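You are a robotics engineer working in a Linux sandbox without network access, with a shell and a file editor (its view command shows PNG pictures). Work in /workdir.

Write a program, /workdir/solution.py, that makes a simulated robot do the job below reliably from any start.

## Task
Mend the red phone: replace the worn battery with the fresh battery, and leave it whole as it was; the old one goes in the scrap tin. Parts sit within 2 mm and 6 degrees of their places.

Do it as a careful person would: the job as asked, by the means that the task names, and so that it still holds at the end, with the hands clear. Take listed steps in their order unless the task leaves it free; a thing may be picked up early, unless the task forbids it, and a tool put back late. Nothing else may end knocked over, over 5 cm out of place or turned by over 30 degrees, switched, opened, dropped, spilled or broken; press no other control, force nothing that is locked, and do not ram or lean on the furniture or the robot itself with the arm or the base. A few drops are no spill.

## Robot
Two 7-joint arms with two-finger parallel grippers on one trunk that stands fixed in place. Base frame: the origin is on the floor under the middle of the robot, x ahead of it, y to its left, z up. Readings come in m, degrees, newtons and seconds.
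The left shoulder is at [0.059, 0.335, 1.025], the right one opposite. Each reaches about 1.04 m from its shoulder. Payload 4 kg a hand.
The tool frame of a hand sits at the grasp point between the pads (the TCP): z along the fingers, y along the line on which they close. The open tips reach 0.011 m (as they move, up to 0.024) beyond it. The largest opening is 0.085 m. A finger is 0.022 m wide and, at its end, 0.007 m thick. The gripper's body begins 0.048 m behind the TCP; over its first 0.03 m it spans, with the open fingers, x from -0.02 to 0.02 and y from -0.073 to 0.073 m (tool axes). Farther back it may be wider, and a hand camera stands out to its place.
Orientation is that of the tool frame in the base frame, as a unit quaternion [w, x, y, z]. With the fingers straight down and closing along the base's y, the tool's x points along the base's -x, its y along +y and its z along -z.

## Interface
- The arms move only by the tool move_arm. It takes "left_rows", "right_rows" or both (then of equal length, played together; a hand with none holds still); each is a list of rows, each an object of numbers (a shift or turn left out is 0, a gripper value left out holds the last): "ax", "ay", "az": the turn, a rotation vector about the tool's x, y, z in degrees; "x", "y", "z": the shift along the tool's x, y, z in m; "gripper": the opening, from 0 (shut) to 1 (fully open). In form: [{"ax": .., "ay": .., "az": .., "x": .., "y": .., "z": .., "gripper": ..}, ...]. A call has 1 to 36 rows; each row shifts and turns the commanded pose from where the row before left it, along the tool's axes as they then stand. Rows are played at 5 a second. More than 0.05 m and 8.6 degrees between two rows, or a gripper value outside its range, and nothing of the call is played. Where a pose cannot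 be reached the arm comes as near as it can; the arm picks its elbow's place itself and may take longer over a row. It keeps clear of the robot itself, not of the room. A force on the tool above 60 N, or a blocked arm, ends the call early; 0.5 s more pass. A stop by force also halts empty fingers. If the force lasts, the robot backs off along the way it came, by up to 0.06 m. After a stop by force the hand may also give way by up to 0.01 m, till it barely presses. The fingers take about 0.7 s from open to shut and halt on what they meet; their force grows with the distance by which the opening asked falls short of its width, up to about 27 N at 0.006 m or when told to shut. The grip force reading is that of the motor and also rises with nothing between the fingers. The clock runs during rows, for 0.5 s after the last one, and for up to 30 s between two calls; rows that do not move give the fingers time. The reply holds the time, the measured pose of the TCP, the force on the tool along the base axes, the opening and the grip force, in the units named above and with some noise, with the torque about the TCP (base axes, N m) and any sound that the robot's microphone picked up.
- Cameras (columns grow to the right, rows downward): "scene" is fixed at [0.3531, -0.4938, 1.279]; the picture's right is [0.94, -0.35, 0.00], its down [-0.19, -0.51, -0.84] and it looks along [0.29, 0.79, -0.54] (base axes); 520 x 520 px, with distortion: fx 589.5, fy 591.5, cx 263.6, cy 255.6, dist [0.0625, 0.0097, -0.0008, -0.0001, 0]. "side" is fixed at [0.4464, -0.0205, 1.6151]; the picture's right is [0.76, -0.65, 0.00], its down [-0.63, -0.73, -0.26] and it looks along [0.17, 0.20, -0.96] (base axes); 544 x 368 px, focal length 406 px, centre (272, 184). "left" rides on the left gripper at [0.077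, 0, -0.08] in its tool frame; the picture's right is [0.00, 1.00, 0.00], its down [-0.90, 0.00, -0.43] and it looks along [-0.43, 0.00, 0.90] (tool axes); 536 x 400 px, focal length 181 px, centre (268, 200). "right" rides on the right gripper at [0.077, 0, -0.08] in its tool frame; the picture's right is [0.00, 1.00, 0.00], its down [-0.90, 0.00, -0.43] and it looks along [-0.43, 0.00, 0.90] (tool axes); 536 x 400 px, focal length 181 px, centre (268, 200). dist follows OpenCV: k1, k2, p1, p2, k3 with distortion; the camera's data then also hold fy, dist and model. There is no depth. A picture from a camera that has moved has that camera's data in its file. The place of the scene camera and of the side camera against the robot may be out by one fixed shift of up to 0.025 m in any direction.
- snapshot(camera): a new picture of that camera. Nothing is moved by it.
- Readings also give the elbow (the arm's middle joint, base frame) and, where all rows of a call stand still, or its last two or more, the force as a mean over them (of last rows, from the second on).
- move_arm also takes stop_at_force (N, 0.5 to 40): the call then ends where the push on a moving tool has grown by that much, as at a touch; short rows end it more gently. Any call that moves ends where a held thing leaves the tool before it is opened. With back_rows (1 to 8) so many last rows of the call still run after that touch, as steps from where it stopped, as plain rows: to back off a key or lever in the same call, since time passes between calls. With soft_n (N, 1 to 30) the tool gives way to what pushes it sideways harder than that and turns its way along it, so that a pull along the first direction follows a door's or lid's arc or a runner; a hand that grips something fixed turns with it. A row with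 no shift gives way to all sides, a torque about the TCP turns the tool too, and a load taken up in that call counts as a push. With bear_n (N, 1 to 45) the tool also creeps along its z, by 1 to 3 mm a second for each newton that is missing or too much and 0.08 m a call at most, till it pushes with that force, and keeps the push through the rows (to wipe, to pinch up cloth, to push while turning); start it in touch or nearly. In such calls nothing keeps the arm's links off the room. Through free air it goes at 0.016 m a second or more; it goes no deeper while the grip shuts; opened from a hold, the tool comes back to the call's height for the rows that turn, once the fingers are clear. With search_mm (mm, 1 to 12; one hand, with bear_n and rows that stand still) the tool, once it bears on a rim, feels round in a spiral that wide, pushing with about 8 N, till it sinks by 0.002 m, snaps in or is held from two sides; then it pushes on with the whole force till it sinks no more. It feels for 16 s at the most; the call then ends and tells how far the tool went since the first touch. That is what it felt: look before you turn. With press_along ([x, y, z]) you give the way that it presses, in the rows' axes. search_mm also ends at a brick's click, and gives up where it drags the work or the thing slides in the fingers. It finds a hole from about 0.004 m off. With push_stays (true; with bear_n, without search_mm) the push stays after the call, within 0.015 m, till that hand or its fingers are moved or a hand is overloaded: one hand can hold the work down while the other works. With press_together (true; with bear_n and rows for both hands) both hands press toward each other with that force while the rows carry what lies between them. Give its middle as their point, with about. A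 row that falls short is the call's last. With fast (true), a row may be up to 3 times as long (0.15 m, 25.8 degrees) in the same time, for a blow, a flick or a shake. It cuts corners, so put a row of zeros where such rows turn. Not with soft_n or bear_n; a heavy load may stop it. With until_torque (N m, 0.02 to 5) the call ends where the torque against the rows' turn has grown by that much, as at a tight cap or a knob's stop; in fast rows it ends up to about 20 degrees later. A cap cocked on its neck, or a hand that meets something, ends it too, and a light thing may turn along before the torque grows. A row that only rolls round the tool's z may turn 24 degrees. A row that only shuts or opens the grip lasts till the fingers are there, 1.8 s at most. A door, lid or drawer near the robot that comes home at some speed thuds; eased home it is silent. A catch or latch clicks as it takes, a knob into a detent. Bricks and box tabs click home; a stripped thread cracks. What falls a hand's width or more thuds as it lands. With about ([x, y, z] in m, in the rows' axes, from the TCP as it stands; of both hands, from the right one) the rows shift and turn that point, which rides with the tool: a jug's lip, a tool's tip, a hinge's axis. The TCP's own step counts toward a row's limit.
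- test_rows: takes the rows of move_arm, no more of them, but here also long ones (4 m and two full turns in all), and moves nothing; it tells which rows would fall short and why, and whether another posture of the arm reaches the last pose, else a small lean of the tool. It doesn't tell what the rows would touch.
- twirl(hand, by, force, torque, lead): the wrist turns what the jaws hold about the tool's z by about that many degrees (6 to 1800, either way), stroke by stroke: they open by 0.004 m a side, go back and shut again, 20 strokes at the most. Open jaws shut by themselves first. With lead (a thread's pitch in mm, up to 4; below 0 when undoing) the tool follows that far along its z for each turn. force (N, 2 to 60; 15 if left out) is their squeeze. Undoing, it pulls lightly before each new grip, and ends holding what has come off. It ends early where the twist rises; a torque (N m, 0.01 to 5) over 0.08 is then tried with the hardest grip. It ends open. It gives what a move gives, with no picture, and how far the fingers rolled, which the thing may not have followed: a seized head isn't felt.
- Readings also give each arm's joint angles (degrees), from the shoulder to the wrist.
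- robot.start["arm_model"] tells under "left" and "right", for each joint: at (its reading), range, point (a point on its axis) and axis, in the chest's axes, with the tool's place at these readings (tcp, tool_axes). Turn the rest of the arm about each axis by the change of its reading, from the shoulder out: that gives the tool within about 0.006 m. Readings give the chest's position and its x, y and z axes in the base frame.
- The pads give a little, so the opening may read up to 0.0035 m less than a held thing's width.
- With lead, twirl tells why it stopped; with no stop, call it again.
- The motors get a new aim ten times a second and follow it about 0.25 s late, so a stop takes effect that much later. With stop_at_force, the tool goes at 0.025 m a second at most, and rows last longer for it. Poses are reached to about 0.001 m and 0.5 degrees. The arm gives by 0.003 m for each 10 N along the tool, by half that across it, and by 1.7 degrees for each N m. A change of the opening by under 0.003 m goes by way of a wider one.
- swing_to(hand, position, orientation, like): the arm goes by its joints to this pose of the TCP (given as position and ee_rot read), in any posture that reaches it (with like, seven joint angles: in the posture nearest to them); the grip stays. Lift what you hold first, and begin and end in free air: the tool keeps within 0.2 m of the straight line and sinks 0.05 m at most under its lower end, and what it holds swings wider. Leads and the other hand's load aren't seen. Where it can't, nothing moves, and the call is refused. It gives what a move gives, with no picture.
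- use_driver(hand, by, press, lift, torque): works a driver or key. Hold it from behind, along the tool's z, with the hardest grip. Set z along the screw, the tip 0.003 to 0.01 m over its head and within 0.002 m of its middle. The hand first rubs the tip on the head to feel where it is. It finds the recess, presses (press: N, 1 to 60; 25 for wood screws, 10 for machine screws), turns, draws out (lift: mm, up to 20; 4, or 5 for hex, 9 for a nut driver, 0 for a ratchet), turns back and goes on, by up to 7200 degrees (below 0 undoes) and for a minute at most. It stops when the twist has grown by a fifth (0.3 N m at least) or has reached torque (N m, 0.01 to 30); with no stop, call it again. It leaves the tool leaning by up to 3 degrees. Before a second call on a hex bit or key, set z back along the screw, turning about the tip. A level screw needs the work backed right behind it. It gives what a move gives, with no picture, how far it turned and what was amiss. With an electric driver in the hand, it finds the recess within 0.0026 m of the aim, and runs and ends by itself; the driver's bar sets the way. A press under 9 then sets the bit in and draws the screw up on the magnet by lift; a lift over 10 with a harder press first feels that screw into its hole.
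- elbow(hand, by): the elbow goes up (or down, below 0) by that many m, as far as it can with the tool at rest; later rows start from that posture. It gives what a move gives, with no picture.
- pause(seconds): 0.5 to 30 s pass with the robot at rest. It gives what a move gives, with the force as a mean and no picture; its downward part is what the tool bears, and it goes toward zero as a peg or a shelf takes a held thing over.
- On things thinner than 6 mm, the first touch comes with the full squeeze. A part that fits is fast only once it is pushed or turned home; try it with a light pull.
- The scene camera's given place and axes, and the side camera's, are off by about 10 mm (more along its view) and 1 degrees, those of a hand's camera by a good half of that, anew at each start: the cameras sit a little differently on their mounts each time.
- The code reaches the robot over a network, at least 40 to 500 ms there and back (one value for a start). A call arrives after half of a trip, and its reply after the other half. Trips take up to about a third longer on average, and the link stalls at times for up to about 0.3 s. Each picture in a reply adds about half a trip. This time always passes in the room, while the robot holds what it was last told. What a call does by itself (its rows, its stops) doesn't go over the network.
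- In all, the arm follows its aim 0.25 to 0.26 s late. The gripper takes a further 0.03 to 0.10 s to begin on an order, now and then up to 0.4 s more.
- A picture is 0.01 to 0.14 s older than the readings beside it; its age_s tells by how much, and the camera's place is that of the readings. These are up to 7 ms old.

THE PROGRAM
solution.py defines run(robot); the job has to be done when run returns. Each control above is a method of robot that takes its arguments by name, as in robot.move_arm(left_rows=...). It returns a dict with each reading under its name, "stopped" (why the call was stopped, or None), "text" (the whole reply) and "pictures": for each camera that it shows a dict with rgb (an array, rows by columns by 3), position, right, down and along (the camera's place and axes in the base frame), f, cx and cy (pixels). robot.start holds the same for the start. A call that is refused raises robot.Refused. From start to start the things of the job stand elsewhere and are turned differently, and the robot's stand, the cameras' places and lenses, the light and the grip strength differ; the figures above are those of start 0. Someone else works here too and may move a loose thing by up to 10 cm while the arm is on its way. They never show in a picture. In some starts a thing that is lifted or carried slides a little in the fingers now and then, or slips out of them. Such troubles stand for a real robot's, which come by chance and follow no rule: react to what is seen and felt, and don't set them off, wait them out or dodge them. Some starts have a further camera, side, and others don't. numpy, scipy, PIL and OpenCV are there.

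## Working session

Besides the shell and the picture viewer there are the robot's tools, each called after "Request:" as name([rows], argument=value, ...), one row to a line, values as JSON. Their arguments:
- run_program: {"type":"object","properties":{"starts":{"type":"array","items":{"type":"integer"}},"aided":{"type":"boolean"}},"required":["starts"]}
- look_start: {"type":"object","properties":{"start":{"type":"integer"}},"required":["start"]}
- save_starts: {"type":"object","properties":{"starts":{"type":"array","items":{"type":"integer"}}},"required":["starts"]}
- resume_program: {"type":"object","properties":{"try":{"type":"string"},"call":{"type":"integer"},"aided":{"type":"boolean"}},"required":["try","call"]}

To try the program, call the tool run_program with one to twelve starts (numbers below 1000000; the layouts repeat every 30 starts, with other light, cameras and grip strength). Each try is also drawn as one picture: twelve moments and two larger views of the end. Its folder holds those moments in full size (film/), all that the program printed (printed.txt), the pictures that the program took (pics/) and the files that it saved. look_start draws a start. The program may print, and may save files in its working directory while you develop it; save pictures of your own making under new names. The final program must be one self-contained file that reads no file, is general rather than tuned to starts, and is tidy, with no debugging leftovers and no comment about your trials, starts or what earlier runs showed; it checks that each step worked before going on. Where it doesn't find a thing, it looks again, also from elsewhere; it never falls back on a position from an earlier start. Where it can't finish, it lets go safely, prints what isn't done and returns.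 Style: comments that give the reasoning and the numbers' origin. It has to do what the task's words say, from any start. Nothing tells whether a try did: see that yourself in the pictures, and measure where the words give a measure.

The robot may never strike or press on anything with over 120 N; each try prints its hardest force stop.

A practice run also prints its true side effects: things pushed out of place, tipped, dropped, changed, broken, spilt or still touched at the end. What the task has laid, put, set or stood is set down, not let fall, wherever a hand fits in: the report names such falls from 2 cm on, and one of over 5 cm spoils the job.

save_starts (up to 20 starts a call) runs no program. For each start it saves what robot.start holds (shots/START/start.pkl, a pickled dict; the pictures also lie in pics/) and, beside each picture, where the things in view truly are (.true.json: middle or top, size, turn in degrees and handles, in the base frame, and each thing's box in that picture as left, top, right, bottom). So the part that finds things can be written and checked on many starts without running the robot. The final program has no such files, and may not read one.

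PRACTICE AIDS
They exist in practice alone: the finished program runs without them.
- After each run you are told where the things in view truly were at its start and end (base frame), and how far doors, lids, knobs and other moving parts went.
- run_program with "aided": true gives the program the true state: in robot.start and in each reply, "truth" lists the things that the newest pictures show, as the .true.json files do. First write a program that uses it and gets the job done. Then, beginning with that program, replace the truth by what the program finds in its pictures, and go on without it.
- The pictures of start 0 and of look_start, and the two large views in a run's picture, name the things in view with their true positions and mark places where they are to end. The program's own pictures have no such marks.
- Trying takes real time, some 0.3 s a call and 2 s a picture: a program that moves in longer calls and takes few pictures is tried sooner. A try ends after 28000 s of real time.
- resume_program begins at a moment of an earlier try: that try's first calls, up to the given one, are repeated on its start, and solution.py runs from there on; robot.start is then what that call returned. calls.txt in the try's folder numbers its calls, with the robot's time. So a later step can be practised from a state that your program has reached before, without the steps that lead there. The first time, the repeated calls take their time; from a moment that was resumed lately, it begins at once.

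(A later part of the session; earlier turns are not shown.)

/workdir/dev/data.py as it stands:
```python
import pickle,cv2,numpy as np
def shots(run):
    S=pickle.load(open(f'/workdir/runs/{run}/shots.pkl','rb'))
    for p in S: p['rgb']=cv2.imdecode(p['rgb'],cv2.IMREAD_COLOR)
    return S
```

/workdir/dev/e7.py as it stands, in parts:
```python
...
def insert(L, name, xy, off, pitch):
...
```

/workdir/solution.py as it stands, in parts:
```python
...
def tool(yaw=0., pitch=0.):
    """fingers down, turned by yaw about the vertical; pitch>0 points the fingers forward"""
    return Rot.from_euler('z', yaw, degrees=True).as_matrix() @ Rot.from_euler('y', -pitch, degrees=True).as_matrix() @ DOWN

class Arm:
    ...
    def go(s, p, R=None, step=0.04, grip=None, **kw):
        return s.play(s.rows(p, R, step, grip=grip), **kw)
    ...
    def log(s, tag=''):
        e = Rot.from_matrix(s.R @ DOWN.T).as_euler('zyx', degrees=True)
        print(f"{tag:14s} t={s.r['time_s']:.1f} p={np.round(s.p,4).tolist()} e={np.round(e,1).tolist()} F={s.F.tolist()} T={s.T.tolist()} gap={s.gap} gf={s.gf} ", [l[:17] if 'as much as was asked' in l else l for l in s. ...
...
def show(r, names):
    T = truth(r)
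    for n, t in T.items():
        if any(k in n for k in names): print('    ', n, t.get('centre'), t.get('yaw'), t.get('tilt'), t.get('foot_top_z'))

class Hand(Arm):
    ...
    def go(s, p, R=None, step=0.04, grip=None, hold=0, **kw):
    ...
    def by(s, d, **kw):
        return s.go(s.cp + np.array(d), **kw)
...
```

```bash
cd /workdir; cat > dev/p_base.py <<'E'
"""Mends the red phone: swaps its worn battery for the fresh one.

The leaflet's order is kept: back shell off, strap off, worn battery out and into the scrap tin,
fresh battery in, strap on, shell on. Parts are pulled straight up and pressed on till they click.

The left arm does all the work, led by its own camera. That camera sits some millimetres off its
stated place, more than the parts' play, so it is first measured against the closed phone.
"""
import cv2
import numpy as np
from scipy.ndimage import gaussian_filter1d
from scipy.optimize import least_squares
from scipy.spatial.transform import Rotation

MM = 0.001


class Stuck(Exception):
    """The job cannot go on."""


class Mishap(Exception):
    """This go at a step went wrong, and the step can be begun again."""


# -------------------------------------------------------------------------------------------------
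# Frames: 4 x 4 matrices in the base frame. A part's frame lies in the middle of its top face,
# with z up and x toward the end that belongs at the phone's top.
# -------------------------------------------------------------------------------------------------

inverse = np.linalg.inv


def frame(position=(0, 0, 0), turn=(0, 0, 0)):
    """The frame at a position, turned by a rotation vector in degrees."""
    result = np.eye(4)
    result[:3, :3] = Rotation.from_rotvec(turn, degrees=True).as_matrix()
    result[:3, 3] = position
    return result


def level(position, yaw):
    return frame(position, (0, 0, yaw))


def raised(pose, by):
    return frame((0, 0, by)) @ pose


def carry_points(pose, points):
    return np.asarray(points) @ pose[:3, :3].T + pose[:3, 3]


def turn_of(pose):
    return Rotation.from_matrix(pose[:3, :3]).as_rotvec(degrees=True)


def yaw_of(pose):
    """From -90 to 270 degrees, the span over which the left wrist turns without unwinding."""
    return (np.degrees(np.arctan2(-pose[0, 1], pose[1, 1])) + 90) % 360 - 90


def tilt_of(pose):
    return np.degrees(np.arccos(min(1.0, abs(pose[2, 2]))))


def levelled(pose):
    return level(pose[:3, 3], yaw_of(pose))


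def distance(a, b):
    """Between two frames, as seen from above."""
    return np.linalg.norm(a[:2, 3] - b[:2, 3])


def wrapped(angle, period=360):
    return (angle + period / 2) % period - period / 2
E
cat > dev/p_view.py <<'E'


# -------------------------------------------------------------------------------------------------
# Seeing
# -------------------------------------------------------------------------------------------------

def tip_reach(gap):
    """How far the tips stand beyond the TCP: they swing on 57.5 mm links, 11 mm open, 24 mm shut."""
    return 11 * MM - 44 * MM + np.sqrt((57.5 * MM) ** 2 - (37 * MM - (85 * MM - gap) / 2) ** 2)


class Camera:
    """Where the hand camera sits on the tool: as stated at first, later as measured."""

    def __init__(self, picture, tool):
        pose = frame(picture["position"])
        axes = np.array([picture["right"], picture["down"], picture["along"]]).T
        pose[:3, :3] = Rotation.from_matrix(axes).as_matrix()
        self.stated = self.mount = inverse(tool) @ pose


class View:
    """One picture of the hand camera, with the tool's pose and the opening at that moment."""

    def __init__(self, camera, picture, tool, gap):
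        self.camera, self.tool, self.gap = camera, tool, gap
        self.rgb = np.asarray(picture["rgb"], np.float32)
        self.focal, self.centre = picture["f"], np.array([picture["cx"], picture["cy"]]) - 0.5
        self.covered = np.zeros(self.rgb.shape[:2], np.float32)

    @property
    def eye(self):
        return self.tool @ self.camera.mount

    def pixels(self, points):
        seen = carry_points(inverse(self.eye), points)
        return self.focal * seen[..., :2] / np.maximum(seen[..., 2:], 1e-3) + self.centre

    def cover(self, corners):
        """Leaves out of the picture what lies behind the thing with these corners."""
        cv2.fillConvexPoly(self.covered, cv2.convexHull(self.pixels(corners).astype(np.int32)), 1)

    def shows(self, points):
        """Which points lie within the picture and not behind the gripper."""
        at = self.pixels(points)
        free = np.all((at > 3) & (at < np.array(self.rgb.shape[1::-1]) - 4), axis=-1)
        free &= self.sample(self.covered, at).reshape(free.shape) < 0.5
        eye, tips = self.camera.mount[:3, 3], tip_reach(self.gap)
        ray = carry_points(inverse(self.tool), points) - eye
        # Follow each ray through the slabs that the fingers (22 mm wide) and the body (40 mm) fill.
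        for x in np.array([20, 11, 4, -4, -11]) * MM:
            share = (x - eye[0]) / np.minimum(ray[..., 0], -1e-9)
            y, z = np.abs(eye[1] + share * ray[..., 1]) - self.gap / 2, eye[2] + share * ray[..., 2]
            finger = (y > 1 * MM) & (y < 22 * MM) & (z < tips + 2 * MM) & (abs(x) < 12 * MM)
            linkage = (y > -6 * MM) & (y < 80 * MM - self.gap / 2) & (z < tips - 30 * MM)
            free &= ~((share < 1) & (finger | linkage | (z < -42 * MM)))
        return free

    @staticmethod
    def sample(image, at):
        at = np.asarray(at, np.float32)
        return cv2.remap(image, at[..., 0], at[..., 1], cv2.INTER_CUBIC, borderMode=cv2.BORDER_REPLICATE)

    def plan(self, pose, half_size, cell):
        """The picture laid onto a frame's x-y plane (rows along x), and which cells are seen."""
        points = carry_points(pose, grid(half_size, cell))
        return self.sample(self.rgb, self.pixels(points)), self.shows(points)


def grid(half_size, cell):
    count = np.round(np.array(half_size) / cell).astype(int)
    x, y = np.meshgrid(*[np.arange(-n, n + 1) * cell for n in count], indexing="ij")
    return np.dstack([x, y, 0 * x])


def features(rgb):
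    """Two hues and the brightness, as logarithms: a lamp's strength and tint only shift them."""
    r, g, b = np.moveaxis(np.log(np.maximum(rgb, 0) + 12), -1, 0)
    return np.dstack([r - g, (r + g) / 2 - b, (r + g + b) / 5]).astype(np.float32)


class Look:
    """How a flat thing looks from above: rectangles (x range, y range, colour) painted in turn.

    Lengths are in mm. The first rectangle is the outline; a margin of grey may lie round it.
    """

    GREY = (90, 84, 72)

    def __init__(self, patches, cell, margin=0):
        self.patches, self.cell, self.margin = patches, cell * MM, margin * MM
        self.half_size = np.array([patches[0][0][1], patches[0][1][1]]) * MM

    def painted(self, margin):
        points = grid(self.half_size + margin, self.cell) / MM
        image = np.full(points.shape, self.GREY, np.float32)
        for xs, ys, colour in self.patches:
            low, high = np.transpose([xs, ys])
            inside = np.minimum(points[..., :2] - low, high - points[..., :2]) * MM / self.cell
            image += np.clip(inside + 0.5, 0, 1).prod(axis=-1, keepdims=True) * (colour - image)
        return features(cv2.GaussianBlur(image, (0, 0), 0.6))

    def likeness(self, view, pose):
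        """The correlation of the picture with the thing's face at this pose, its rim left out."""
        rgb, seen = view.plan(pose, self.half_size - self.cell, self.cell)
        if seen.mean() < 0.6:
            return 0.0
        a, b = features(rgb)[seen], self.painted(-self.cell)[seen]
        a, b = a - a.mean(axis=0), b - b.mean(axis=0)
        return np.sum(a * b) / np.sqrt(np.sum(a * a) * np.sum(b * b) + 1e-9)

    def candidates(self, view, centre, radius, headings, count=3):
        """The level poses round a centre that match best, best first, each with its correlation."""
        template = self.painted(self.margin)
        span = radius + np.hypot(*(self.half_size + self.margin))
        rgb, seen = view.plan(frame(centre), (span, span), self.cell)
        if seen.sum() < template[..., 0].size / 2:
            return []
        plan = features(rgb)
        plan[~seen] = np.median(plan[seen], axis=0)
        # Faint grain keeps the correlation from rising on a blank surface.
        plan += np.random.default_rng(0).normal(0, 0.02, plan.shape).astype(np.float32)
        middle, steps = (len(plan) - 1) / 2, int(radius / self.cell)
        size = np.array(template.shape[1::-1]) + 2 * steps
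        best, best_heading = np.full((2, 2 * steps + 1, 2 * steps + 1), -1.0)
        for heading in headings:
            warp = cv2.getRotationMatrix2D((middle, middle), -float(heading), 1)
            warp[:, 2] += (size - 1) / 2 - middle
            turned = cv2.warpAffine(plan, warp, size.tolist())
            score = cv2.matchTemplate(turned, template, cv2.TM_CCOEFF_NORMED)
            back = cv2.getRotationMatrix2D((steps, steps), float(heading), 1)
            score = cv2.warpAffine(score, back, score.shape)
            best_heading[score > best] = heading
            best = np.maximum(best, score)
        found = []
        for _ in range(count):
            row, column = np.unravel_index(np.argmax(best), best.shape)
            offset = np.array([row - steps, column - steps, 0]) * self.cell
            found.append((best[row, column], level(centre + offset, best_heading[row, column])))
            cv2.circle(best, (int(column), int(row)), int(12 * MM / self.cell), -1, -1)
        return found


class Edge:
    """A straight edge on a part, from a to b (mm), with the side higher in `colour` on its left.

    `wall` is the height of a face of the same colour under it: where that face is in view, the
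    outline is the face's foot. A `line` is a thin dark stripe instead of a step.
    """

    def __init__(self, a, b, colour, z=0.0, wall=0.0, line=False):
        a, b = np.array([*a, z]) * MM, np.array([*b, z]) * MM
        length = np.linalg.norm(b - a)
        count = int(length / (1.5 * MM))
        self.points = a + np.outer((np.arange(count) + 0.5) / count, b - a)
        self.along = (b - a) / length
        self.outward = np.cross(self.along, [0, 0, 1])
        self.colour, self.wall, self.line = np.array(colour, np.float32), wall * MM, line

    def measure(self, view, pose, reach):
        """Looks `reach` pixels to both sides of the edge.

        Gives the edge's points that were found, their pixels, the normals there, and how many
        points were looked for.
        """
        points = self.points
        if (carry_points(inverse(pose), view.eye[:3, 3]) - points[0]) @ self.outward > 0:
            points = points - [0, 0, self.wall]
        points = points[view.shows(carry_points(pose, points))]
        if not len(points):
            return points, np.zeros((0, 2)), np.zeros((0, 2)), 0
        at = view.pixels(carry_points(pose, points))
        tangent = view.pixels(carry_points(pose, points + self.along * MM)) - at
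        tangent /= np.linalg.norm(tangent, axis=1, keepdims=True)
        normal = tangent[:, ::-1] * [-1, 1]
        steps = np.arange(-reach - 3, reach + 3.01, 0.25)
        across = at[:, None] + steps[:, None] * normal[:, None]
        profile = np.mean([view.sample(view.rgb, across + side * tangent[:, None])
                           for side in (-0.8, 0, 0.8)], axis=0) @ self.colour
        if self.line:
            response = gaussian_filter1d(profile, 3, order=2, mode="nearest") * 4 ** 2
        else:
            response = -gaussian_filter1d(profile, 2.5, order=1, mode="nearest") * 4
        inner = np.flatnonzero(np.abs(steps) <= reach)
        peak = inner[np.argmax(response[:, inner], axis=1)]
        before, top, after = (response[np.arange(len(peak)), peak + k] for k in (-1, 0, 1))
        # A peak must stand above the grain (grey levels a pixel), and is refined by a parabola.
        good = (top > before) & (top >= after) & (top > max(2.5, 0.35 * np.median(top)))
        offset = steps[peak] + 0.125 * (before - after) / np.minimum(before - 2 * top + after, -1e-6)
        return points[good], (at + offset[:, None] * normal)[good], normal[good], len(points)


def rectangle(x, y, colour, wall=0.0):
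    """The four edges of a rectangle (mm) that is higher in `colour`, without its blurred corners."""
    (x0, x1), (y0, y1), corner = x, y, 1.5
    sides = [((x0 + corner, y0), (x1 - corner, y0)), ((x1, y0 + corner), (x1, y1 - corner)),
             ((x1 - corner, y1), (x0 + corner, y1)), ((x0, y1 - corner), (x0, y0 + corner))]
    return [Edge(*side, colour, wall=wall) for side in sides]


def misfit(sightings, pose):
    """Pixels between a part's edges at this pose and where they were seen."""
    return np.concatenate([np.sum((view.pixels(carry_points(pose, points)) - at) * normal, axis=1)
                           for view, points, at, normal in sightings])


def softened(error, scale):
    """Errors beyond the scale count less: they belong to other things' edges."""
    return error / (1 + (error / scale) ** 2) ** 0.375
E
cat > dev/p_parts.py <<'E'


# -------------------------------------------------------------------------------------------------
# The things of the job. Sizes and prints are in mm, as measured on the parts.
# -------------------------------------------------------------------------------------------------

class Part:
    """A part of the phone.

    `seat` is the place of its top face from that of the shell when the phone is whole. `bite` is
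    how far down its sides the fingertips go. `period` is the turn after which it looks the same.
    """

    def __init__(self, name, size, seat, bite, look, edges, period=360):
        self.name, self.look, self.edges, self.period = name, look, edges, period
        self.length, self.width, self.thickness = np.array(size) * MM
        self.seat, self.bite = frame(np.array(seat) * MM), bite * MM

    def corners(self, pose, margin):
        x, y = self.length / 2 + margin, self.width / 2 + margin
        return carry_points(pose, [(a, b, c) for a in (-x, x) for b in (-y, y) for c in (0, -self.thickness)])

    def sight(self, views, pose, reach):
        """All sightings of the edges near this pose, and how many points were looked for."""
        sightings, sought = [], 0
        for view in views:
            points, at, normal, counts = zip(*(edge.measure(view, pose, reach) for edge in self.edges))
            sightings.append((view, np.concatenate(points), np.concatenate(at), np.concatenate(normal)))
            sought += sum(counts)
        return sightings, sought

    def fit(self, views, guess, spread=(10, 10, 10, 5, 5, 10)):
        """The pose near a guess at which the edges fit the views, or None.

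        `spread` is how far the guess may be out along and about its own axes (mm, degrees).
        """
        def moved(by):
            return guess @ frame(by[:3] * MM, by[3:])

        change = np.zeros(6)
        for reach in (6, 4, 3, 2, 1.5):
            sightings, sought = self.sight(views, moved(change), reach)
            if sum(len(points) for _, points, _, _ in sightings) < 30:
                return None
            change = least_squares(
                lambda by: np.r_[softened(misfit(sightings, moved(by)), reach / 3), by / spread],
                change, method="lm", xtol=1e-4, ftol=1e-4).x
        # Half is enough, as a background of the part's own colour hides some of its edges.
        matched = np.sum(np.abs(misfit(sightings, moved(change))) < 0.7)
        return moved(change) if matched > sought / 2 else None

    def find(self, view, near, radius, turn=180):
        """The part's pose within a radius and a turn of `near`, or None."""
        turn = min(turn, self.period / 2)
        headings = yaw_of(near) + np.arange(-turn, turn + 1, 6)
        for _, guess in self.look.candidates(view, near[:3, 3], radius, headings):
            pose = self.fit([view], guess)
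            # The part itself correlates by 0.7 and more, other things by 0.55 at most.
            if pose is not None and self.look.likeness(view, pose) > 0.62:
                return pose
        return None


def battery(name, wrapper, label, label_colour, marks=()):
    """Both batteries carry a label, a bar code and, at their top end, a dark strip with contacts."""
    patches = [((-30, 30), (-22.5, 22.5), wrapper), ((-27, 21.3), (-19.1, 19.1), label),
               ((23.7, 29), (-21, 21), (38, 33, 28)), ((23.7, 28.5), (-19, -3), (110, 80, 40)),
               ((-25.3, -17.2), (-2.2, 16.8), (150, 140, 125)), *marks]
    return Part(name, size=(60, 45, 4.5), seat=(-7, 0, -3), bite=4.2, look=Look(patches, cell=1.5),
                edges=rectangle((-27, 21.3), (-19.1, 19.1), label_colour))


WORN = battery("worn battery", wrapper=(150, 112, 25), label=(145, 125, 90), label_colour=(0, 0, 1),
               marks=[((-13, 3), (-16, 0), (95, 72, 40))])
FRESH = battery("fresh battery", wrapper=(40, 65, 105), label=(112, 132, 146), label_colour=(1, 0.5, 0))

# The strap is beige with two dark ribs. Its ends lie in the fingers' shade, which takes 0.2 mm off.
STRAP = Part(
    "strap", size=(18, 53, 5.5), seat=(-7, 0, -2), bite=4.8, period=180,
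    look=Look([((-9, 9), (-26.5, 26.5), (135, 115, 89)), ((-4.7, -3.3), (-19, 19), (65, 52, 38)),
               ((3.3, 4.7), (-19, 19), (65, 52, 38))], cell=1),
    edges=rectangle((-9, 9), (-26.3, 26.3), (1.5, 0, -1), wall=0.8)
    + [Edge((x, -17), (x, 17), (1, 1, 0), line=True) for x in (-4, 4)])

# The shell is red with a black camera island. The phone's body is as wide, so the tips stay 1.5 mm
# above it. Beside the jig's orange clamp the sides are left out and the end needs another colour.
REDNESS = np.array([1, -1.1, 0])
SHELL = Part(
    "back shell", size=(130, 58, 7.5), seat=(0, 0, 0), bite=6,
    look=Look([((-65, 65), (-29, 29), (110, 30, 22)), ((29, 62), (9.7, 26), (45, 40, 34))],
              cell=2.5, margin=8),
    edges=[Edge((-60, -28.8), (38, -28.8), REDNESS, z=-0.5, wall=7),
           Edge((38, 28.8), (-60, 28.8), REDNESS, z=-0.5, wall=7),
           Edge((-64.7, 24), (-64.7, -24), REDNESS, z=-0.5, wall=7),
           Edge((64.8, -24), (64.8, 6), (1, -2.5, 1), z=-0.5, wall=7),
           Edge((29.3, 23), (29.3, 13), -REDNESS, z=1, wall=1),
           Edge((33, 9.7), (58, 9.7), -REDNESS, z=1, wall=1)])

# Heights above the bench: the closed phone in its jig, the fresh battery on its mat, the floor of
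# the tin and the middle of the tin's label. The tin's rim, at 30 mm, is the highest obstacle.
PHONE_TOP, FRESH_TOP, TIN_FLOOR, LABEL_MIDDLE = 31 * MM, 16.5 * MM, 4 * MM, 17 * MM
TIN_HALF_SIZE = np.array([62.5, 52.5]) * MM


def find_tin(view, centre, radius, bench):
    """The tin's pose on its floor, or None. Bare metal hardly shows, so it goes by the label.

    That is yellow, 84 x 21 mm, and upright on the wall toward the robot.
    """
    centre = np.array([*centre[:2], bench + LABEL_MIDDLE])
    ray = centre - view.eye[:3, 3]
    half_depth = np.clip(10.5 * np.hypot(*ray[:2]) / -ray[2], 4, 12)
    look = Look([((-half_depth, half_depth), (-42, 42), (135, 105, 25))], cell=2, margin=8)
    for score, label in look.candidates(view, centre, radius, np.arange(-90, 90, 4), count=1):
        if score > 0.6:
            if (label[:3, 3] - view.eye[:3, 3]) @ label[:3, 0] < 0:
                label = label @ level((0, 0, 0), 180)
            return label @ frame((TIN_HALF_SIZE[0], 0, TIN_FLOOR - LABEL_MIDDLE))
    return None


class FreeBench:
    """A map of the bare bench round the phone, for laying parts aside."""

    HALF_SIZE, CELL = (0.24, 0.24), 2 * MM

    def __init__(self, views, phone, bench):
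        self.origin = level((*phone[:2, 3], bench), yaw_of(phone))
        self.points = grid(self.HALF_SIZE, self.CELL)
        plain, taken = np.zeros((2, *self.points.shape[:2]), bool)
        for view in views:
            rgb, seen = view.plan(self.origin, self.HALF_SIZE, self.CELL)
            look = cv2.GaussianBlur(features(rgb), (0, 0), 1)
            # Most of what lies beside and before the jig is bench; its shading changes slowly.
            usual = np.median(look[seen & (np.abs(self.points[..., 0] + 0.06) < 0.12)], axis=0)
            slope = np.linalg.norm(np.gradient(look, axis=(0, 1)), axis=(0, 3))
            bare = np.all(np.abs(look - usual) < (0.1, 0.15, 0.45), axis=-1) & (slope < 0.05)
            plain |= seen & bare
            taken |= seen & ~bare
        self.free = cv2.medianBlur(np.uint8(plain & ~taken), 3) > 0

    def block(self, pose, half_size):
        inside = carry_points(inverse(pose) @ self.origin, self.points)[..., :2]
        self.free &= ~np.all(np.abs(inside) < half_size, axis=-1)

    def spot(self, part):
        """The resting pose nearest the phone with room for the part and the open fingers."""
        room = cv2.distanceTransform(np.uint8(np.pad(self.free, 1)), cv2.DIST_L2, 5)[1:-1, 1:-1] * self.CELL
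        x, y = np.abs(grid((0.08, 0.08), self.CELL)[..., :2]).transpose(2, 0, 1)
        footprint = np.uint8(((x < part.length / 2) & (y < part.width / 2))
                             | ((x < 11 * MM) & (y < part.width / 2 + 11 * MM)))
        # Behind the phone leans the leaflet, and far to the left the elbow would near the door.
        allowed = (self.points[..., 0] < 20 * MM) & (np.abs(self.points[..., 1]) < 0.15)
        best = None
        for yaw, shape in ((0, footprint), (90, footprint.T.copy())):
            clearance = cv2.erode(room, shape, borderValue=0)
            worth = np.minimum(clearance, 12 * MM) - 0.05 * np.linalg.norm(self.points, axis=-1)
            worth[~allowed | (clearance == 0)] = -np.inf
            cell = np.unravel_index(np.argmax(worth), worth.shape)
            if np.isfinite(worth[cell]) and (best is None or worth[cell] > best[0]):
                best = worth[cell], self.origin @ level(self.points[cell] + [0, 0, part.thickness], yaw)
        if best is None:
            raise Mishap(f"no room on the bench for the {part.name}")
        return best[1]
E
cat > dev/p_arm.py <<'E'


# -------------------------------------------------------------------------------------------------
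# Moving
# -------------------------------------------------------------------------------------------------

OPEN = 85 * MM
LEFT_SHOULDER = np.array([0.059, 0.335, 1.025])
# From the arm model: the wrist lies 0.31 m behind the TCP, and the straight arm spans 0.734 m.
WRIST, ARM_SPAN = (0, 0, -0.3095), 0.72


def pointing_down(position, yaw=0.0, pitch=0.0):
    """A tool pose with the fingers down; a pitch tips them forward, away from the camera."""
    return level(position, yaw) @ frame(turn=(0, 180 - pitch, 0))


def least_yaw(position):
    """The yaw of the left tool at which its last joint (175 degrees) runs out at this place."""
    ahead, left = np.asarray(position)[:2] - LEFT_SHOULDER[:2]
    return 5 + np.degrees(np.arctan2(left, ahead))


def least_pitch(*poses):
    """The least pitch about the fingers' closing line that brings all these tool poses in reach."""
    for pitch in sorted(range(-30, 31), key=abs):
        wrists = [carry_points(pose @ frame(turn=(0, -pitch, 0)), WRIST) for pose in poses]
        if np.linalg.norm(wrists - LEFT_SHOULDER, axis=1).max() < ARM_SPAN:
            return pitch
    raise Stuck("the place is out of reach")


def rows_between(start, goal, step):
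    """The rows for a straight move, with at most 8 degrees of turn in each."""
    shift, spin = goal[:3, 3] - start[:3, 3], yaw_of(goal) - yaw_of(start)
    tip = turn_of(goal @ inverse(level((0, 0, 0), spin) @ start))
    count = int(max(np.linalg.norm(shift) / step, (abs(spin) + np.linalg.norm(tip)) / 8)) + 1
    rows, before = [], start
    for share in np.arange(1, count + 1) / count:
        pose = frame(turn=tip * share) @ level((0, 0, 0), spin * share) @ start
        pose[:3, 3] = start[:3, 3] + shift * share
        change, before = inverse(before) @ pose, pose
        rows.append(dict(zip(("x", "y", "z", "ax", "ay", "az"), map(float, [*change[:3, 3], *turn_of(change)]))))
    return rows


class Arm:
    """One arm. Rows are steps from the commanded pose, which isn't told, so `aim` keeps track of it."""

    # The arm follows 0.25 s late; after these rows it is at rest, and the force is read as a mean.
    REST = [{"x": 0.0}] * 3

    def __init__(self, robot, hand):
        self.robot, self.hand = robot, hand
        self.clicks = 0
        self.read(robot.start)
        self.aim = self.pose
        self.camera = Camera(robot.start["pictures"][hand], self.pose)

    def listen(self, reply):
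        """Counts the snaps of parts going home, less the pops of parts coming loose."""
        for line in reply["text"].splitlines():
            if line.startswith("heard"):
                self.clicks += line.count("snap") - line.count("pop")

    def read(self, reply):
        w, x, y, z = reply[f"{self.hand}_ee_rot"]
        turn = Rotation.from_quat([x, y, z, w]).as_rotvec(degrees=True)
        self.pose = frame(reply[f"{self.hand}_position"], turn)
        self.gap = reply[f"{self.hand}_finger_gap"]
        self.push = reply[f"{self.hand}_ft_force"][2]
        self.listen(reply)

    @property
    def tip_height(self):
        return self.pose[2, 3] - tip_reach(self.gap)

    def play(self, rows, **options):
        """Tells whether the rows were stopped."""
        for first in range(0, len(rows), 36):
            reply = self.robot.move_arm(**{f"{self.hand}_rows": rows[first:first + 36]}, **options)
            self.read(reply)
            if reply["stopped"]:
                return True
        return False

    def move(self, goal, step=30 * MM, gap=None, stop_at=None, in_touch=False):
        """Goes straight to a pose, after setting the opening. Tells whether it was stopped."""
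        rows = [] if gap is None else [{"gripper": gap / OPEN}]
        options = {} if stop_at is None else {"stop_at_force": stop_at}
        stopped = self.play(rows + rows_between(self.aim, goal, step) + self.REST, **options)
        error = self.pose[:3, 3] - goal[:3, 3]
        if stopped or np.linalg.norm(error) > 5 * MM:
            self.aim = self.pose
        elif in_touch:
            self.aim = goal
        else:
            # Each move ends about 0.5 mm off by chance, so one reading is only partly believed.
            self.aim = frame(0.35 * error, 0.35 * turn_of(self.pose @ inverse(goal))) @ frame(-goal[:3, 3]) @ goal
            self.aim = frame(goal[:3, 3]) @ self.aim
        return stopped

    def move_to_height(self, height, **options):
        return self.move(raised(self.aim, height - self.aim[2, 3]), **options)

    def feel_down(self, depth):
        """Goes down slowly and stops at a light touch. Tells whether it touched."""
        return self.move(raised(self.aim, -depth), step=1.5 * MM, stop_at=3)

    def press(self):
        """Pushes 1.5 mm deeper, which the arm's give turns into about 4 N more."""
        self.move(raised(self.aim, -1.5 * MM), step=0.5 * MM, in_touch=True)

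    def set_gap(self, *gaps):
        self.play([{"gripper": float(gap / OPEN)} for gap in gaps] + self.REST)

    def swing(self, goal, like):
        x, y, z, w = Rotation.from_matrix(goal[:3, :3]).as_quat().tolist()
        self.read(self.robot.swing_to(hand=self.hand, position=goal[:3, 3].tolist(),
                                      orientation=[w, x, y, z], like=like))
        self.aim = self.pose

    def look(self):
        reply = self.robot.snapshot(camera=self.hand)
        self.listen(reply)
        return View(self.camera, reply["pictures"][self.hand], self.pose, self.gap)
E
cat > dev/p_job.py <<'E'


# -------------------------------------------------------------------------------------------------
# The job
# -------------------------------------------------------------------------------------------------

# A work bench's usual height. It only guides the first search; the true height is then felt.
USUAL_BENCH = 0.74
# Parts travel with their underside this far above the bench, 10 mm over the tin's rim. Should one
# slip, it falls too short a way to come to harm or to turn over.
TRAVEL_HEIGHT = 40 * MM
# The fingers open this much wider than a part, and are told to shut this much narrower. That gives
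# the full squeeze, yet keeps them from snapping shut on a part that slips and flipping it.
FINGER_PLAY, SQUEEZE = 8 * MM, 8 * MM
TRIES = 6


class Repair:
    """The state of the work: where things were last seen, and what the left hand holds."""

    def __init__(self, robot):
        self.robot, self.arm = robot, Arm(robot, "left")
        self.bench = USUAL_BENCH
        self.phone = self.tin = None
        self.last_seen = {}
        self.held = self.in_hand = None

    # ---- Getting ready ----

    def get_ready(self):
        # The left arm reaches across the middle, so the right one waits before its own shoulder.
        Arm(self.robot, "right").move(pointing_down((0.40, -0.33, 1.05)))
        # With the elbow straight up the arm keeps clear of the door on its left.
        self.arm.swing(pointing_down((0.54, 0.22, 0.98)), like=[14, 35, 0, 75, 0, 70, 165])
        for x, y in ((0.56, 0.13), (0.56, -0.02), (0.54, 0.26), (0.64, 0.13)):
            self.arm.move(pointing_down((x, y, self.bench + 0.24), max(0, least_yaw((x, y))), 20), gap=OPEN)
            view = self.arm.look()
            shell = SHELL.find(view, frame((x + 0.12, y, self.bench + PHONE_TOP)), radius=0.25)
            if shell is not None and self.measure_camera(view, shell):
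                break
        else:
            raise Stuck("the red phone is not to be seen")
        self.last_seen = {part: self.phone @ part.seat for part in (SHELL, STRAP, WORN)}

    def measure_camera(self, view, shell):
        """Measures the camera's mount and the phone's pose together. Tells whether they agree.

        Turning the hand shows where its axis lies in the picture, shifting it shows the camera's
        roll, and touching the shell tells the shell's height from the camera's.
        """
        arm = self.arm
        sightings = SHELL.sight([view], shell, 1.5)[0]
        self.phone = level((*shell[:2, 3], self.bench + PHONE_TOP), yaw_of(shell))
        far = [((0, 0, 110), 0), ((0, 0, 90), 70)]
        near = [((0, 0, 35), 0), ((0, 50, 60), 10), ((0, -50, 60), 0), ((-50, 0, 60), 80), ((10, 0, 45), 125)]
        for stations in (far, near):
            for offset, yaw in stations:
                view = self.look_from(carry_points(self.phone, np.array(offset) * MM), yaw)
                shell = SHELL.find(view, self.phone, radius=40 * MM, turn=12)
                if shell is not None:
                    sightings += SHELL.sight([view], shell, 1.5)[0]
                    self.fit_camera(sightings)
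            if len(sightings) < len(stations) + 1:
                return False
            if stations is far:
                top = self.press_on(self.phone, uncertainty=25 * MM)
                if top is None:
                    return False
                self.bench = top - PHONE_TOP
                self.fit_camera(sightings)
        return np.median(np.abs(misfit(sightings, self.phone))) < 0.6

    def fit_camera(self, sightings):
        camera = self.arm.camera
        # The mount is good to about 7 mm (more along the view) and 1 degree.
        spread = np.array([7, 7, 12, 1, 1, 1])

        def cost(values):
            camera.mount = camera.stated @ frame(values[:3] * MM, values[3:6])
            self.phone = level((*values[6:8] * MM, self.bench + PHONE_TOP), values[8])
            return np.r_[softened(misfit(sightings, self.phone), 1.0) / 2, values[:6] / spread]

        error = inverse(camera.stated) @ camera.mount
        start = np.r_[error[:3, 3] / MM, turn_of(error), self.phone[:2, 3] / MM, yaw_of(self.phone)]
        cost(least_squares(cost, start, method="lm").x)

    # ---- Looking ----

    def look_from(self, position, yaw, pitch=0):
        """Takes the hand to a place at a safe height, open if it is empty, and looks."""
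        yaw = max(yaw, least_yaw(position) - 12)
        pitch += least_pitch(pointing_down(position, yaw, pitch))
        self.rise()
        self.arm.move(pointing_down(position, yaw, pitch), gap=None if self.held else OPEN)
        return self.look()

    def look(self):
        """A view of the bench, without what a held part hides."""
        view = self.arm.look()
        if self.held:
            self.check_grip()
            view.cover(self.held.corners(self.arm.pose @ self.in_hand, 4 * MM))
        return view

    def look_over(self, pose, yaw):
        """Looks from 50 mm above a part, with the tips above the tin's rim."""
        return self.look_from((*pose[:2, 3], max(pose[2, 3] + 50 * MM, self.bench + 60 * MM)), yaw)

    def survey(self):
        """Views of the bench from before the jig, slanted so that the tin's label shows."""
        for offset in ((-0.16, 0.12, 0.11), (-0.11, -0.06, 0.16)):
            yield self.look_from(self.phone[:3, 3] + offset, 0, pitch=20)

    def locate_tin(self, views):
        """Takes the tin's pose from these views or, failing that, from further ones."""
        further = (self.look_from(self.phone[:3, 3] + offset, yaw, pitch=20) for offset, yaw in (
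            ((-0.22, 0.18, 0.08), 10), ((-0.22, 0.06, 0.08), 10), ((-0.16, 0.0, 0.1), 50), ((-0.2, -0.1, 0.1), 0)))
        for view in chain(views, further):
            tin = find_tin(view, self.phone[:3, 3] + (-0.09, 0.1, 0), 0.22, self.bench)
            if tin is not None:
                self.tin = tin
                return
        raise Stuck("the scrap tin is not to be seen")

    def search(self, part):
        """Looks for a part from higher up, first where it was last seen and then round about."""
        last = self.last_seen.get(part, self.phone)[:3, 3]
        for offset, height, yaw in (((0, 0), 110, 0), ((0, 0), 110, 90), ((0, -100), 130, 0), ((0, 100), 130, 10),
                                    ((-100, 0), 130, 0), ((-100, -120), 130, 0), ((-100, 120), 130, 10),
                                    ((0, -50), 100, 60), ((0, 50), 100, 60), ((-70, 0), 100, 60)):
            # The hand stays before the leaflet and away from the door.
            around = np.clip(last[:2] + np.array(offset) * MM - self.phone[:2, 3], (-0.2, -0.2), (0.04, 0.2))
            view = self.look_from((*self.phone[:2, 3] + around, self.bench + height * MM), yaw)
            pose = part.find(view, frame((*view.tool[:2, 3], self.bench + 20 * MM)), radius=0.16)
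            if pose is not None and -5 * MM < pose[2, 3] - self.bench < 50 * MM:
                return pose
        raise Stuck(f"the {part.name} is not to be seen")

    @staticmethod
    def grip_yaw(pose):
        """The tool's yaw for gripping across a part, out of the two that do."""
        least = least_yaw(pose[:3, 3]) - 14
        return (yaw_of(pose) - least) % 180 + least

    def locate(self, part):
        """Measures a part from two sides, which gives its height and tilt. Ends above it."""
        pose = self.last_seen[part] if part in self.last_seen else self.search(part)
        for _ in range(4):
            yaw, views = self.grip_yaw(pose), []
            for side in (60 if yaw < 45 else -60, 0):
                views.append(self.look_over(pose, yaw + side))
                found = part.find(views[-1], pose, radius=30 * MM, turn=24)
                if found is None:
                    break
                pose = found
            else:
                found = part.fit(views, pose)
            if found is None:
                pose = self.search(part)
                continue
            # Measured tilts scatter by up to 2 degrees; within that a part lies flat.
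            self.last_seen[part] = levelled(found) if tilt_of(found) < 2.5 else found
            return self.last_seen[part]
        raise Stuck(f"the {part.name} cannot be measured")

    # ---- Handling ----

    def rise(self):
        """Goes straight up till the fingertips, and what they hold, can travel."""
        lowest = self.arm.tip_height
        if self.held:
            lowest = min(lowest, self.held.corners(self.arm.pose @ self.in_hand, 0)[:, 2].min())
        short = self.bench + TRAVEL_HEIGHT - lowest
        if short > 2 * MM:
            self.arm.move(raised(self.arm.aim, short), step=10 * MM)

    def press_on(self, pose, uncertainty=5 * MM):
        """Presses on the middle of a part with the fingertips. Gives the height felt, or None."""
        gap = 20 * MM
        above = pointing_down(pose[:3, 3] + (0, 0, tip_reach(gap) + uncertainty), yaw_of(pose))
        pitch = least_pitch(above)
        above = above @ frame(turn=(0, -pitch, 0))
        self.arm.move(raised(above, 15 * MM), gap=gap)
        self.arm.move(above)
        height = None
        if self.arm.feel_down(2 * uncertainty + 2 * MM):
            self.arm.press()
            # Pitched fingers touch with the corner of their 22 mm wide tips.
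            tips = carry_points(self.arm.pose, [(side * 11 * MM, 0, tip_reach(self.arm.gap)) for side in (-1, 1)])
            height = tips[:, 2].min()
        self.arm.move(raised(above, 15 * MM), step=10 * MM)
        return height

    def check_grip(self):
        if self.arm.gap < self.held.width - 3 * MM:
            raise Mishap(f"the {self.held.name} slipped from the fingers")

    def measure_grip(self):
        """Sees how the part sits between the fingers, as it may have slid."""
        self.check_grip()
        part, view = self.held, self.arm.look()
        pose = part.fit([view], self.arm.pose @ self.in_hand)
        if pose is None:
            pose = part.find(view, self.arm.pose @ self.in_hand, radius=20 * MM, turn=0)
        if pose is None:
            raise Mishap(f"the {part.name} does not show between the fingers")
        self.in_hand = inverse(self.arm.pose) @ (levelled(pose) if tilt_of(pose) < 2.5 else pose)

    def pick(self, part, destination, attempt):
        """Grips a part across its width and pulls it straight up."""
        arm, pose = self.arm, self.locate(part)
        # Where an earlier go failed, something may be in the fingers' way: grip further along.
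        along = (0, 0, 0.2, -0.2)[attempt % 4] * part.length
        turned = wrapped(self.grip_yaw(pose) - yaw_of(pose))
        if part.period == 180:
            pose, turned = pose @ level((0, 0, 0), turned), 0
        upright = pointing_down((along, 0, tip_reach(part.width) - part.bite), turned)
        pitch = least_pitch(*(raised(place @ upright, 30 * MM) for place in (pose, destination)))
        # Pitched fingers are raised by what the corner of their tips hangs lower.
        tips = (along, 0, 11 * MM * np.sin(np.radians(abs(pitch))) - part.bite)
        goal = pose @ pointing_down(tips, turned, pitch) @ frame((0, 0, -tip_reach(part.width)))

        arm.move(raised(goal, arm.aim[2, 3] - goal[2, 3]))
        arm.move(raised(goal, 12 * MM), step=5 * MM, gap=part.width + FINGER_PLAY, stop_at=5)
        still = part.fit([arm.look()], pose)
        if still is None or distance(still, pose) > 3 * MM:
            raise Mishap(f"the {part.name} has moved")
        # The parts are thin, so the depth must be right to 0.5 mm: come down anew till it is.
        for _ in range(6):
            touched = arm.move(goal, step=2 * MM, stop_at=4)
            _, across, deeper = (inverse(goal) @ arm.pose)[:3, 3]
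            if touched or (abs(across) < 1 * MM and -0.5 * MM < deeper < 0.8 * MM):
                break
            arm.move(raised(goal, 3 * MM))
        if (inverse(goal) @ arm.pose)[2, 3] + part.bite < 2 * MM:
            raise Mishap(f"the fingers find no room beside the {part.name}")
        # Shut in one go, the tips can ride up over a thin edge.
        arm.set_gap(part.width + 3 * MM, part.width - 1 * MM, part.width - 4.5 * MM, part.width - SQUEEZE)
        if abs(arm.gap - part.width) > 3 * MM:
            raise Mishap(f"the fingers missed the {part.name}")
        self.held, self.in_hand = part, inverse(arm.pose) @ pose
        # The catches let go at under 10 N; a much harder pull means that something is caught.
        if arm.move(raised(arm.aim, 10 * MM), step=2 * MM, stop_at=20):
            raise Mishap(f"the {part.name} does not come up")
        self.rise()
        self.measure_grip()

    def bring(self, pose, **options):
        """Moves the held part to a pose. Tells whether it was stopped on the way."""
        stopped = self.arm.move(pose @ inverse(self.in_hand), **options)
        self.check_grip()
        return stopped

    def bring_over(self, pose):
        """Carries the held part to above a pose, at travelling height, and sees how it sits."""
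        self.rise()
        self.bring(raised(pose, self.bench + TRAVEL_HEIGHT + self.held.thickness - pose[2, 3]))
        self.measure_grip()

    def height_over(self, pose):
        return (self.arm.pose @ self.in_hand)[2, 3] - pose[2, 3]

    def release(self):
        part = self.held
        self.last_seen[part] = levelled(self.arm.pose @ self.in_hand)
        self.held = None
        self.arm.set_gap(part.width + FINGER_PLAY)
        self.rise()

    def let_go(self):
        """After a mishap: sets down what is still between the fingers, opens them and rises."""
        if self.held and self.arm.gap > self.held.width - SQUEEZE + 1 * MM:
            self.arm.move_to_height(self.bench + tip_reach(self.arm.gap) - 1 * MM, step=2 * MM, stop_at=3)
        if self.held:
            self.release()
        elif self.phone is not None and self.arm.tip_height < self.bench + TRAVEL_HEIGHT:
            self.arm.set_gap(min(self.arm.gap + FINGER_PLAY, OPEN))
            self.rise()

    def set_down(self, pose):
        """Lowers the held part onto a resting pose and lets go. False if it isn't borne there."""
        self.bring_over(pose)
        touched = self.bring(raised(pose, 6 * MM), step=5 * MM, stop_at=4) or self.arm.feel_down(12 * MM)
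        self.check_grip()
        if not touched or abs(self.height_over(pose)) > 2.2 * MM:
            self.rise()
            return False
        self.release()
        return True

    def see(self, part):
        """The part's pose, if it lies about where it was last let go."""
        pose = self.last_seen[part]
        found = part.find(self.look_over(pose, self.grip_yaw(pose)), pose, radius=20 * MM, turn=18)
        if found is None:
            raise Mishap(f"the {part.name} is not where it was put")
        return found

    # ---- The steps ----

    def lay_aside(self, part, attempt):
        views = list(self.survey())
        self.locate_tin(views)
        bench = FreeBench(views, self.phone, self.bench)
        # The tin's floor looks like the bench, and the fingers grow thicker up to its rim.
        bench.block(self.tin, TIN_HALF_SIZE + 8 * MM)
        spot = bench.spot(part)
        self.pick(part, spot, attempt)
        while not self.set_down(spot):
            bench.block(spot, np.array([part.length, part.width]) / 2)
            spot = bench.spot(part)
        self.see(part)

    def in_tin(self, pose):
        inside = np.abs(WORN.corners(inverse(self.tin) @ pose, 0)[:, :2]) < TIN_HALF_SIZE + 3 * MM
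        return inside.all() and pose[2, 3] < self.bench + 20 * MM

    def place_in_tin(self):
        """A resting pose in the middle of the tin. The battery and the fingers fit at any turn."""
        position = self.tin[:3, 3] + (0, 0, WORN.thickness)
        return level(position, max(yaw_of(self.phone), least_yaw(position)))

    def scrap(self, part, attempt):
        self.locate_tin(self.survey())
        if attempt and self.in_tin(self.locate(part)):
            return
        self.pick(part, self.place_in_tin(), attempt)
        for _ in range(3):
            # The tin is loose: from just before it, see that it is still there.
            place = self.place_in_tin()
            camera = (place @ inverse(self.in_hand) @ self.arm.camera.mount)[:2, 3]
            shift = carry_points(self.tin, (-0.115, 0, 0))[:2] - camera
            self.bring_over(frame((*shift, 0)) @ place)
            tin = find_tin(self.look(), carry_points(self.tin, (-TIN_HALF_SIZE[0], 0, 0)), 20 * MM, self.bench)
            if tin is not None and self.set_down(place):
                break
            self.locate_tin(self.survey())
        else:
            raise Mishap("the floor of the tin was not felt")
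        pose = self.see(part)
        self.locate_tin(self.survey())
        if not self.in_tin(pose):
            raise Mishap(f"the {part.name} is not in the tin")

    def put_on(self, part, attempt):
        arm, seat = self.arm, self.phone @ part.seat
        self.pick(part, seat, attempt)
        self.bring_over(seat)
        arm.clicks = 0
        # A seat takes a part from about 1 mm off. After two misses, try a little to each side.
        for nudge in ((0, 0), (0, 0), (0.7, 0), (-0.7, 0), (0, 0.6), (0, -0.6)):
            target = seat @ frame((*np.array(nudge) * MM, 0))
            self.bring(raised(target, 9 * MM), step=5 * MM)
            self.measure_grip()
            self.bring(raised(target, 9 * MM))
            self.bring(raised(target, -3 * MM), step=1.5 * MM, stop_at=3)
            if arm.clicks < 1:
                arm.press()
                self.check_grip()
            # So near its seat without a click, it is the fingertips that bear: press it home after.
            if arm.clicks > 0 or self.height_over(seat) < 1 * MM:
                break
        self.release()
        height = self.press_on(seat)
        error = inverse(seat) @ (part.fit([self.look_over(seat, yaw_of(seat))], seat, (5, 5, 0.3, 0.3, 0.3, 5)))
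        if height is None or abs(height - seat[2, 3]) > 0.8 * MM or arm.clicks < 1:
            raise Mishap(f"the {part.name} did not click home")

    def withdraw(self):
        self.let_go()
        if self.phone is not None:
            self.look_from(self.phone[:3, 3] + (-0.12, 0.05, 0.18), 0)


def run(robot):
    repair = Repair(robot)
    steps = [("take off the back shell", repair.lay_aside, SHELL),
             ("take off the strap", repair.lay_aside, STRAP),
             ("put the worn battery in the scrap tin", repair.scrap, WORN),
             ("put in the fresh battery", repair.put_on, FRESH),
             ("put on the strap", repair.put_on, STRAP),
             ("put on the back shell", repair.put_on, SHELL)]
    try:
        repair.get_ready()
        while steps:
            words, step, part = steps[0]
            for attempt in range(TRIES):
                try:
                    step(part, attempt)
                    break
                except Mishap as mishap:
                    print(f"To {words}: {mishap}.")
                    repair.let_go()
            else:
                raise Stuck(f"{TRIES} goes failed")
            steps.pop(0)
        print("The phone is mended.")
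    except (Stuck, robot.Refused) as reason:
        print(f"Stopped: {reason}. Not done: {'; '.join(words for words, _, _ in steps)}.")
    repair.withdraw()
E
sed -i 's/^import cv2$/from itertools import chain\n\nimport cv2/' dev/p_base.py
python3 - <<'E'
s=open('/workdir/dev/p_job.py').read()
old=s[s.index("        error = inverse(seat) @ (part.fit("):s.index("    def withdraw(self):")]
new='''        pose = self.see(part)
        if height is None or abs(height - seat[2, 3]) > 0.8 * MM or arm.clicks < 1:
            raise Mishap(f"the {part.name} did not click home")
        if distance(pose, seat) > 2 * MM or abs(wrapped(yaw_of(pose) - yaw_of(seat), part.period)) > 3:
            raise Mishap(f"the {part.name} sits askew")

'''
open('/workdir/dev/p_job.py','w').write(s.replace(old,new))
E
cat > dev/dbg.py <<'E'


# ======================= development only =======================
import pickle as _pickle, time as _time, traceback as _tb, builtins as _b
_LOG = open('log.txt', 'w'); _SHOTS = []; _ST = {'truth': {}, 't': 0, 'n': 0, 'emax': 0, 'rep': None}
def _log(*a): _b.print('%6.1f #%d' % (_ST['t'], _ST['n']), *a, file=_LOG, flush=True)
def print(*a): _log('PRINT', *a); _b.print(*a)
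_NAMES = {SHELL: 'red back shell', STRAP: 'battery strap', WORN: 'worn battery', FRESH: 'fresh battery'}
def _p(T): return 'None' if T is None else '(%.1f %.1f %.1f y%.1f t%.1f)' % (*T[:3, 3] * 1000, yaw_of(T), tilt_of(T))
def _true(part):
    t = _ST['truth'].get(_NAMES[part])
    return '' if not t else 'true(%d %d %.1f y%d t%d)' % (round(t['centre'][0] * 1000), round(t['centre'][1] * 1000), t['centre'][2] * 1000 + part.thickness * 500, t['yaw'] + 90, t['tilt'])
class _Proxy:
    def __init__(s, r): s.r = r; s.start = r.start; s.Refused = r.Refused
    def __getattr__(s, name):
        def call(**kw):
            rep = getattr(s.r, name)(**kw); _ST['n'] += 1
            if 'time_s' in rep: _ST['t'] = rep['time_s']; _ST['last'] = rep; _ST['emax'] = max(_ST['emax'], rep['left_elbow'][1])
            ex = [l[:90] for l in rep['text'].split('\n') if not l.startswith(('left_', 'right_', 'time_s', 'chest', 'left joints', 'right joints', 'taken'))]
            if ex: _log('     ', name, [l[:17] if 'as much as was asked' in l or 'grew' in l else l for l in ex], rep.get('left_position'), rep.get('left_ft_force'), rep.get('left_finger_gap'))
            if name == 'snapshot':
                t = rep.get('truth') or []
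                if isinstance(t, dict): t = t['things']
                _ST['truth'] = {x['name']: x for x in t}
                R = _ST['rep']; pic = dict(rep['pictures'][kw['camera']])
                tag = '/'.join(f.name for f in _tb.extract_stack() if f.name in Repair.__dict__)
                pic.update(rgb=cv2.imencode('.png', pic['rgb'])[1], tag=tag, tool=R.arm.pose.copy(), gap=R.arm.gap, truth=_ST['truth'], held=R.held and R.held.name, in_hand=R.in_hand, n=_ST['n'], mount=R.arm.camera.mount, stated=R.arm.camera.stated, phone=R.phone, bench=R.bench, part=_ST.get('part'))
                _SHOTS.append(pic)
            return rep
        return call
def _wrap(cls, name, show):
    f = getattr(cls, name)
    def g(s, *a, **k):
        r = f(s, *a, **k); _log(name, show(s, r, *a, **k)); return r
    setattr(cls, name, g)
def _pre(cls, name):
    f = getattr(cls, name)
    def g(s, part, *a):
        _ST['part'] = part.name; _log('==', name, part.name, a, 'elbow max', _ST['emax']); return f(s, part, *a)
    setattr(cls, name, g)
for _n in ('lay_aside', 'scrap', 'put_on'): _pre(Repair, _n)
_wrap(Repair, 'measure_camera', lambda s, r, *a: '%s %s bench %.4f mount %s %s' % (r, _p(s.phone), s.bench, np.round((inverse(s.arm.camera.stated) @ s.arm.camera.mount)[:3, 3] * 1000, 1), _true(SHELL)))
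_wrap(Repair, 'locate_tin', lambda s, r, *a: '%s %s' % (_p(s.tin), {k: _ST['truth'].get('tin', {}).get(k) for k in ('top', 'yaw')}))
_wrap(Repair, 'locate', lambda s, r, part: _p(r) + _true(part))
_wrap(Repair, 'search', lambda s, r, part: _p(r) + _true(part))
_wrap(Repair, 'see', lambda s, r, part: _p(r) + _true(part))
_wrap(Repair, 'measure_grip', lambda s, r: '%s %s hand %s' % (_p(s.arm.pose @ s.in_hand), _true(s.held), np.round(s.in_hand[:3, 3] * 1000, 1)))
_wrap(Repair, 'press_on', lambda s, r, pose, **k: 'None' if r is None else '%.1f over, clicks %d' % ((r - pose[2, 3]) * 1000, s.arm.clicks))
_wrap(Repair, 'height_over', lambda s, r, pose: '%.1f at %s F %.1f' % (r * 1000, _p(s.arm.pose @ s.in_hand), s.arm.push))
_wrap(Arm, 'set_gap', lambda s, r, *g: '%.1f at %s tips %.1f F %s' % (s.gap * 1000, _p(s.pose), s.tip_height * 1000, _ST['last']['left_ft_force']))
_wrap(FreeBench, 'spot', lambda s, r, part: _p(r))
_init = Repair.__init__
def _i(s, robot): _init(s, robot); _ST['rep'] = s
Repair.__init__ = _i
_run = run
def run(robot):
    t0 = _time.process_time()
    try: _run(_Proxy(robot))
    finally:
        _log('end; elbow max', _ST['emax'], 'cpu %.0f' % (_time.process_time() - t0)); _pickle.dump(_SHOTS, open('shots.pkl', 'wb'))
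E
cat > dev/build.sh <<'E'
#!/bin/sh
cd /workdir/dev; cat p_base.py p_view.py p_parts.py p_arm.py p_job.py > final.py
if [ "$1" = final ]; then cp final.py ../solution.py; else cat final.py dbg.py $2 > ../solution.py; fi
python3 -m py_compile ../solution.py
E
chmod +x dev/build.sh; dev/build.sh; wc -l dev/final.py
cat > dev/common.py <<'E'
import sys,io,contextlib,time,glob; sys.path.insert(0,'/workdir/dev')
from data import *; from mont import mont
exec(open('/workdir/dev/final.py').read())
np.set_printoptions(precision=3,suppress=True,linewidth=170)
OLD=['012_start0','012_start3','012_start4','012_start7','012_start17','012_start23','012_start31','012_start41','011_start12']
PARTS={'red back shell':SHELL,'battery strap':STRAP,'worn battery':WORN,'fresh battery':FRESH}
BYNAME={p.name:p for p in PARTS.values()}; TN={p:n for n,p in PARTS.items()}
def tf(p):
    if 'tool' in p: return p['tool']
    T=frame(p['tcp']); T[:3,:3]=p['R']; return T
def vw(p,cam=None):
    if cam is None: cam=Camera(p,tf(p)); cam.mount=p['mount']
    return View(cam,p,tf(p),p['gap'])
def true_pose(p,name):
    t=p['truth'][name]
    return level(np.array(t['centre'])+[0,0,PARTS[name].thickness/2],t['yaw']+90)
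def u8(a): return a[::-1,::-1].clip(0,255).astype(np.uint8)
def err(pose,ref,period=360):
    return np.r_[(pose[:3,3]-ref[:3,3])*1000,wrapped(yaw_of(pose)-yaw_of(ref),period),tilt_of(pose)]
def ps(T): return 'None' if T is None else '(%.1f %.1f %.1f y%.1f t%.1f)' % (*T[:3, 3] * 1000, yaw_of(T), tilt_of(T))
E
```

```text
980 dev/final.py
```

Request:
run_program(starts=[4], aided=true)

```text
start 4: the program ran to its end; ended at 340 s after 188 calls; force stops 0; side effects: none; picture: runs/016_start4/film.png
truly, at the start (base frame, m): red phone body middle [0.728, 0.15, 0.765], turned -90.0 degrees; fresh battery middle [0.722, 0.051, 0.754], turned -98.0 degrees; red back shell middle [0.728, 0.15, 0.768], turned -90.0 degrees; tin top [0.739, 0.32, 0.744], turned -117.0 degrees; new screen middle [0.635, -0.064, 0.753], turned -90.0 degrees; blue phone middle [0.635, -0.156, 0.756], turned -90.0 degrees; door lever middle [0.389, 0.622, 1.021], turned to -0.0 degrees (shut 0.0, open 40.0); press parts mat middle [0.712, -0.11, 0.746], turned -90.0 degrees; battery mat middle [0.722, 0.051, 0.746], turned -98.0 degrees; scrap tin middle [0.739, 0.32, 0.755], turned -117.0 degrees; pressure plate middle [0.789, -0.064, 0.756], turned -90.0 degrees; yellow rubber pad middle [0.789, -0.156, 0.754], turned -90.0 degrees
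truly, at the end (base frame, m): red phone body middle [0.728, 0.15, 0.765], turned -90.0 degrees; fresh battery middle [0.721, 0.15, 0.766], turned -90.0 degrees; red back shell middle [0.728, 0.15, 0.768], turned -90.0 degrees; worn battery middle [0.738, 0.324, 0.746], turned -86.0 degrees; tin top [0.739, 0.32, 0.744], turned -117.0 degrees; scrap tin middle [0.739, 0.32, 0.755], turned -117.0 degrees; battery mat middle [0.722, 0.051, 0.746], turned -98.0 degrees; new screen middle [0.635, -0.064, 0.753], turned -90.0 degrees; red phone leaflet middle [0.927, 0.28, 0.885], turned -90.0 degrees; pressure plate middle [0.789, -0.064, 0.756], turned -90.0 degrees; press parts mat middle [0.712, -0.11, 0.746], turned -90.0 degrees; blue phone middle [0.635, -0.156, 0.756], turned -90.0 degrees; yellow rubber pad middle [0.789, -0.156, 0.754], turned -90.0 degrees
truly, parts that move: door lever turns from 0 (shut) to 40 (open) degrees: -0 at the start, -0 to -0 on the way, -0 at the end
The phone is mended.
```

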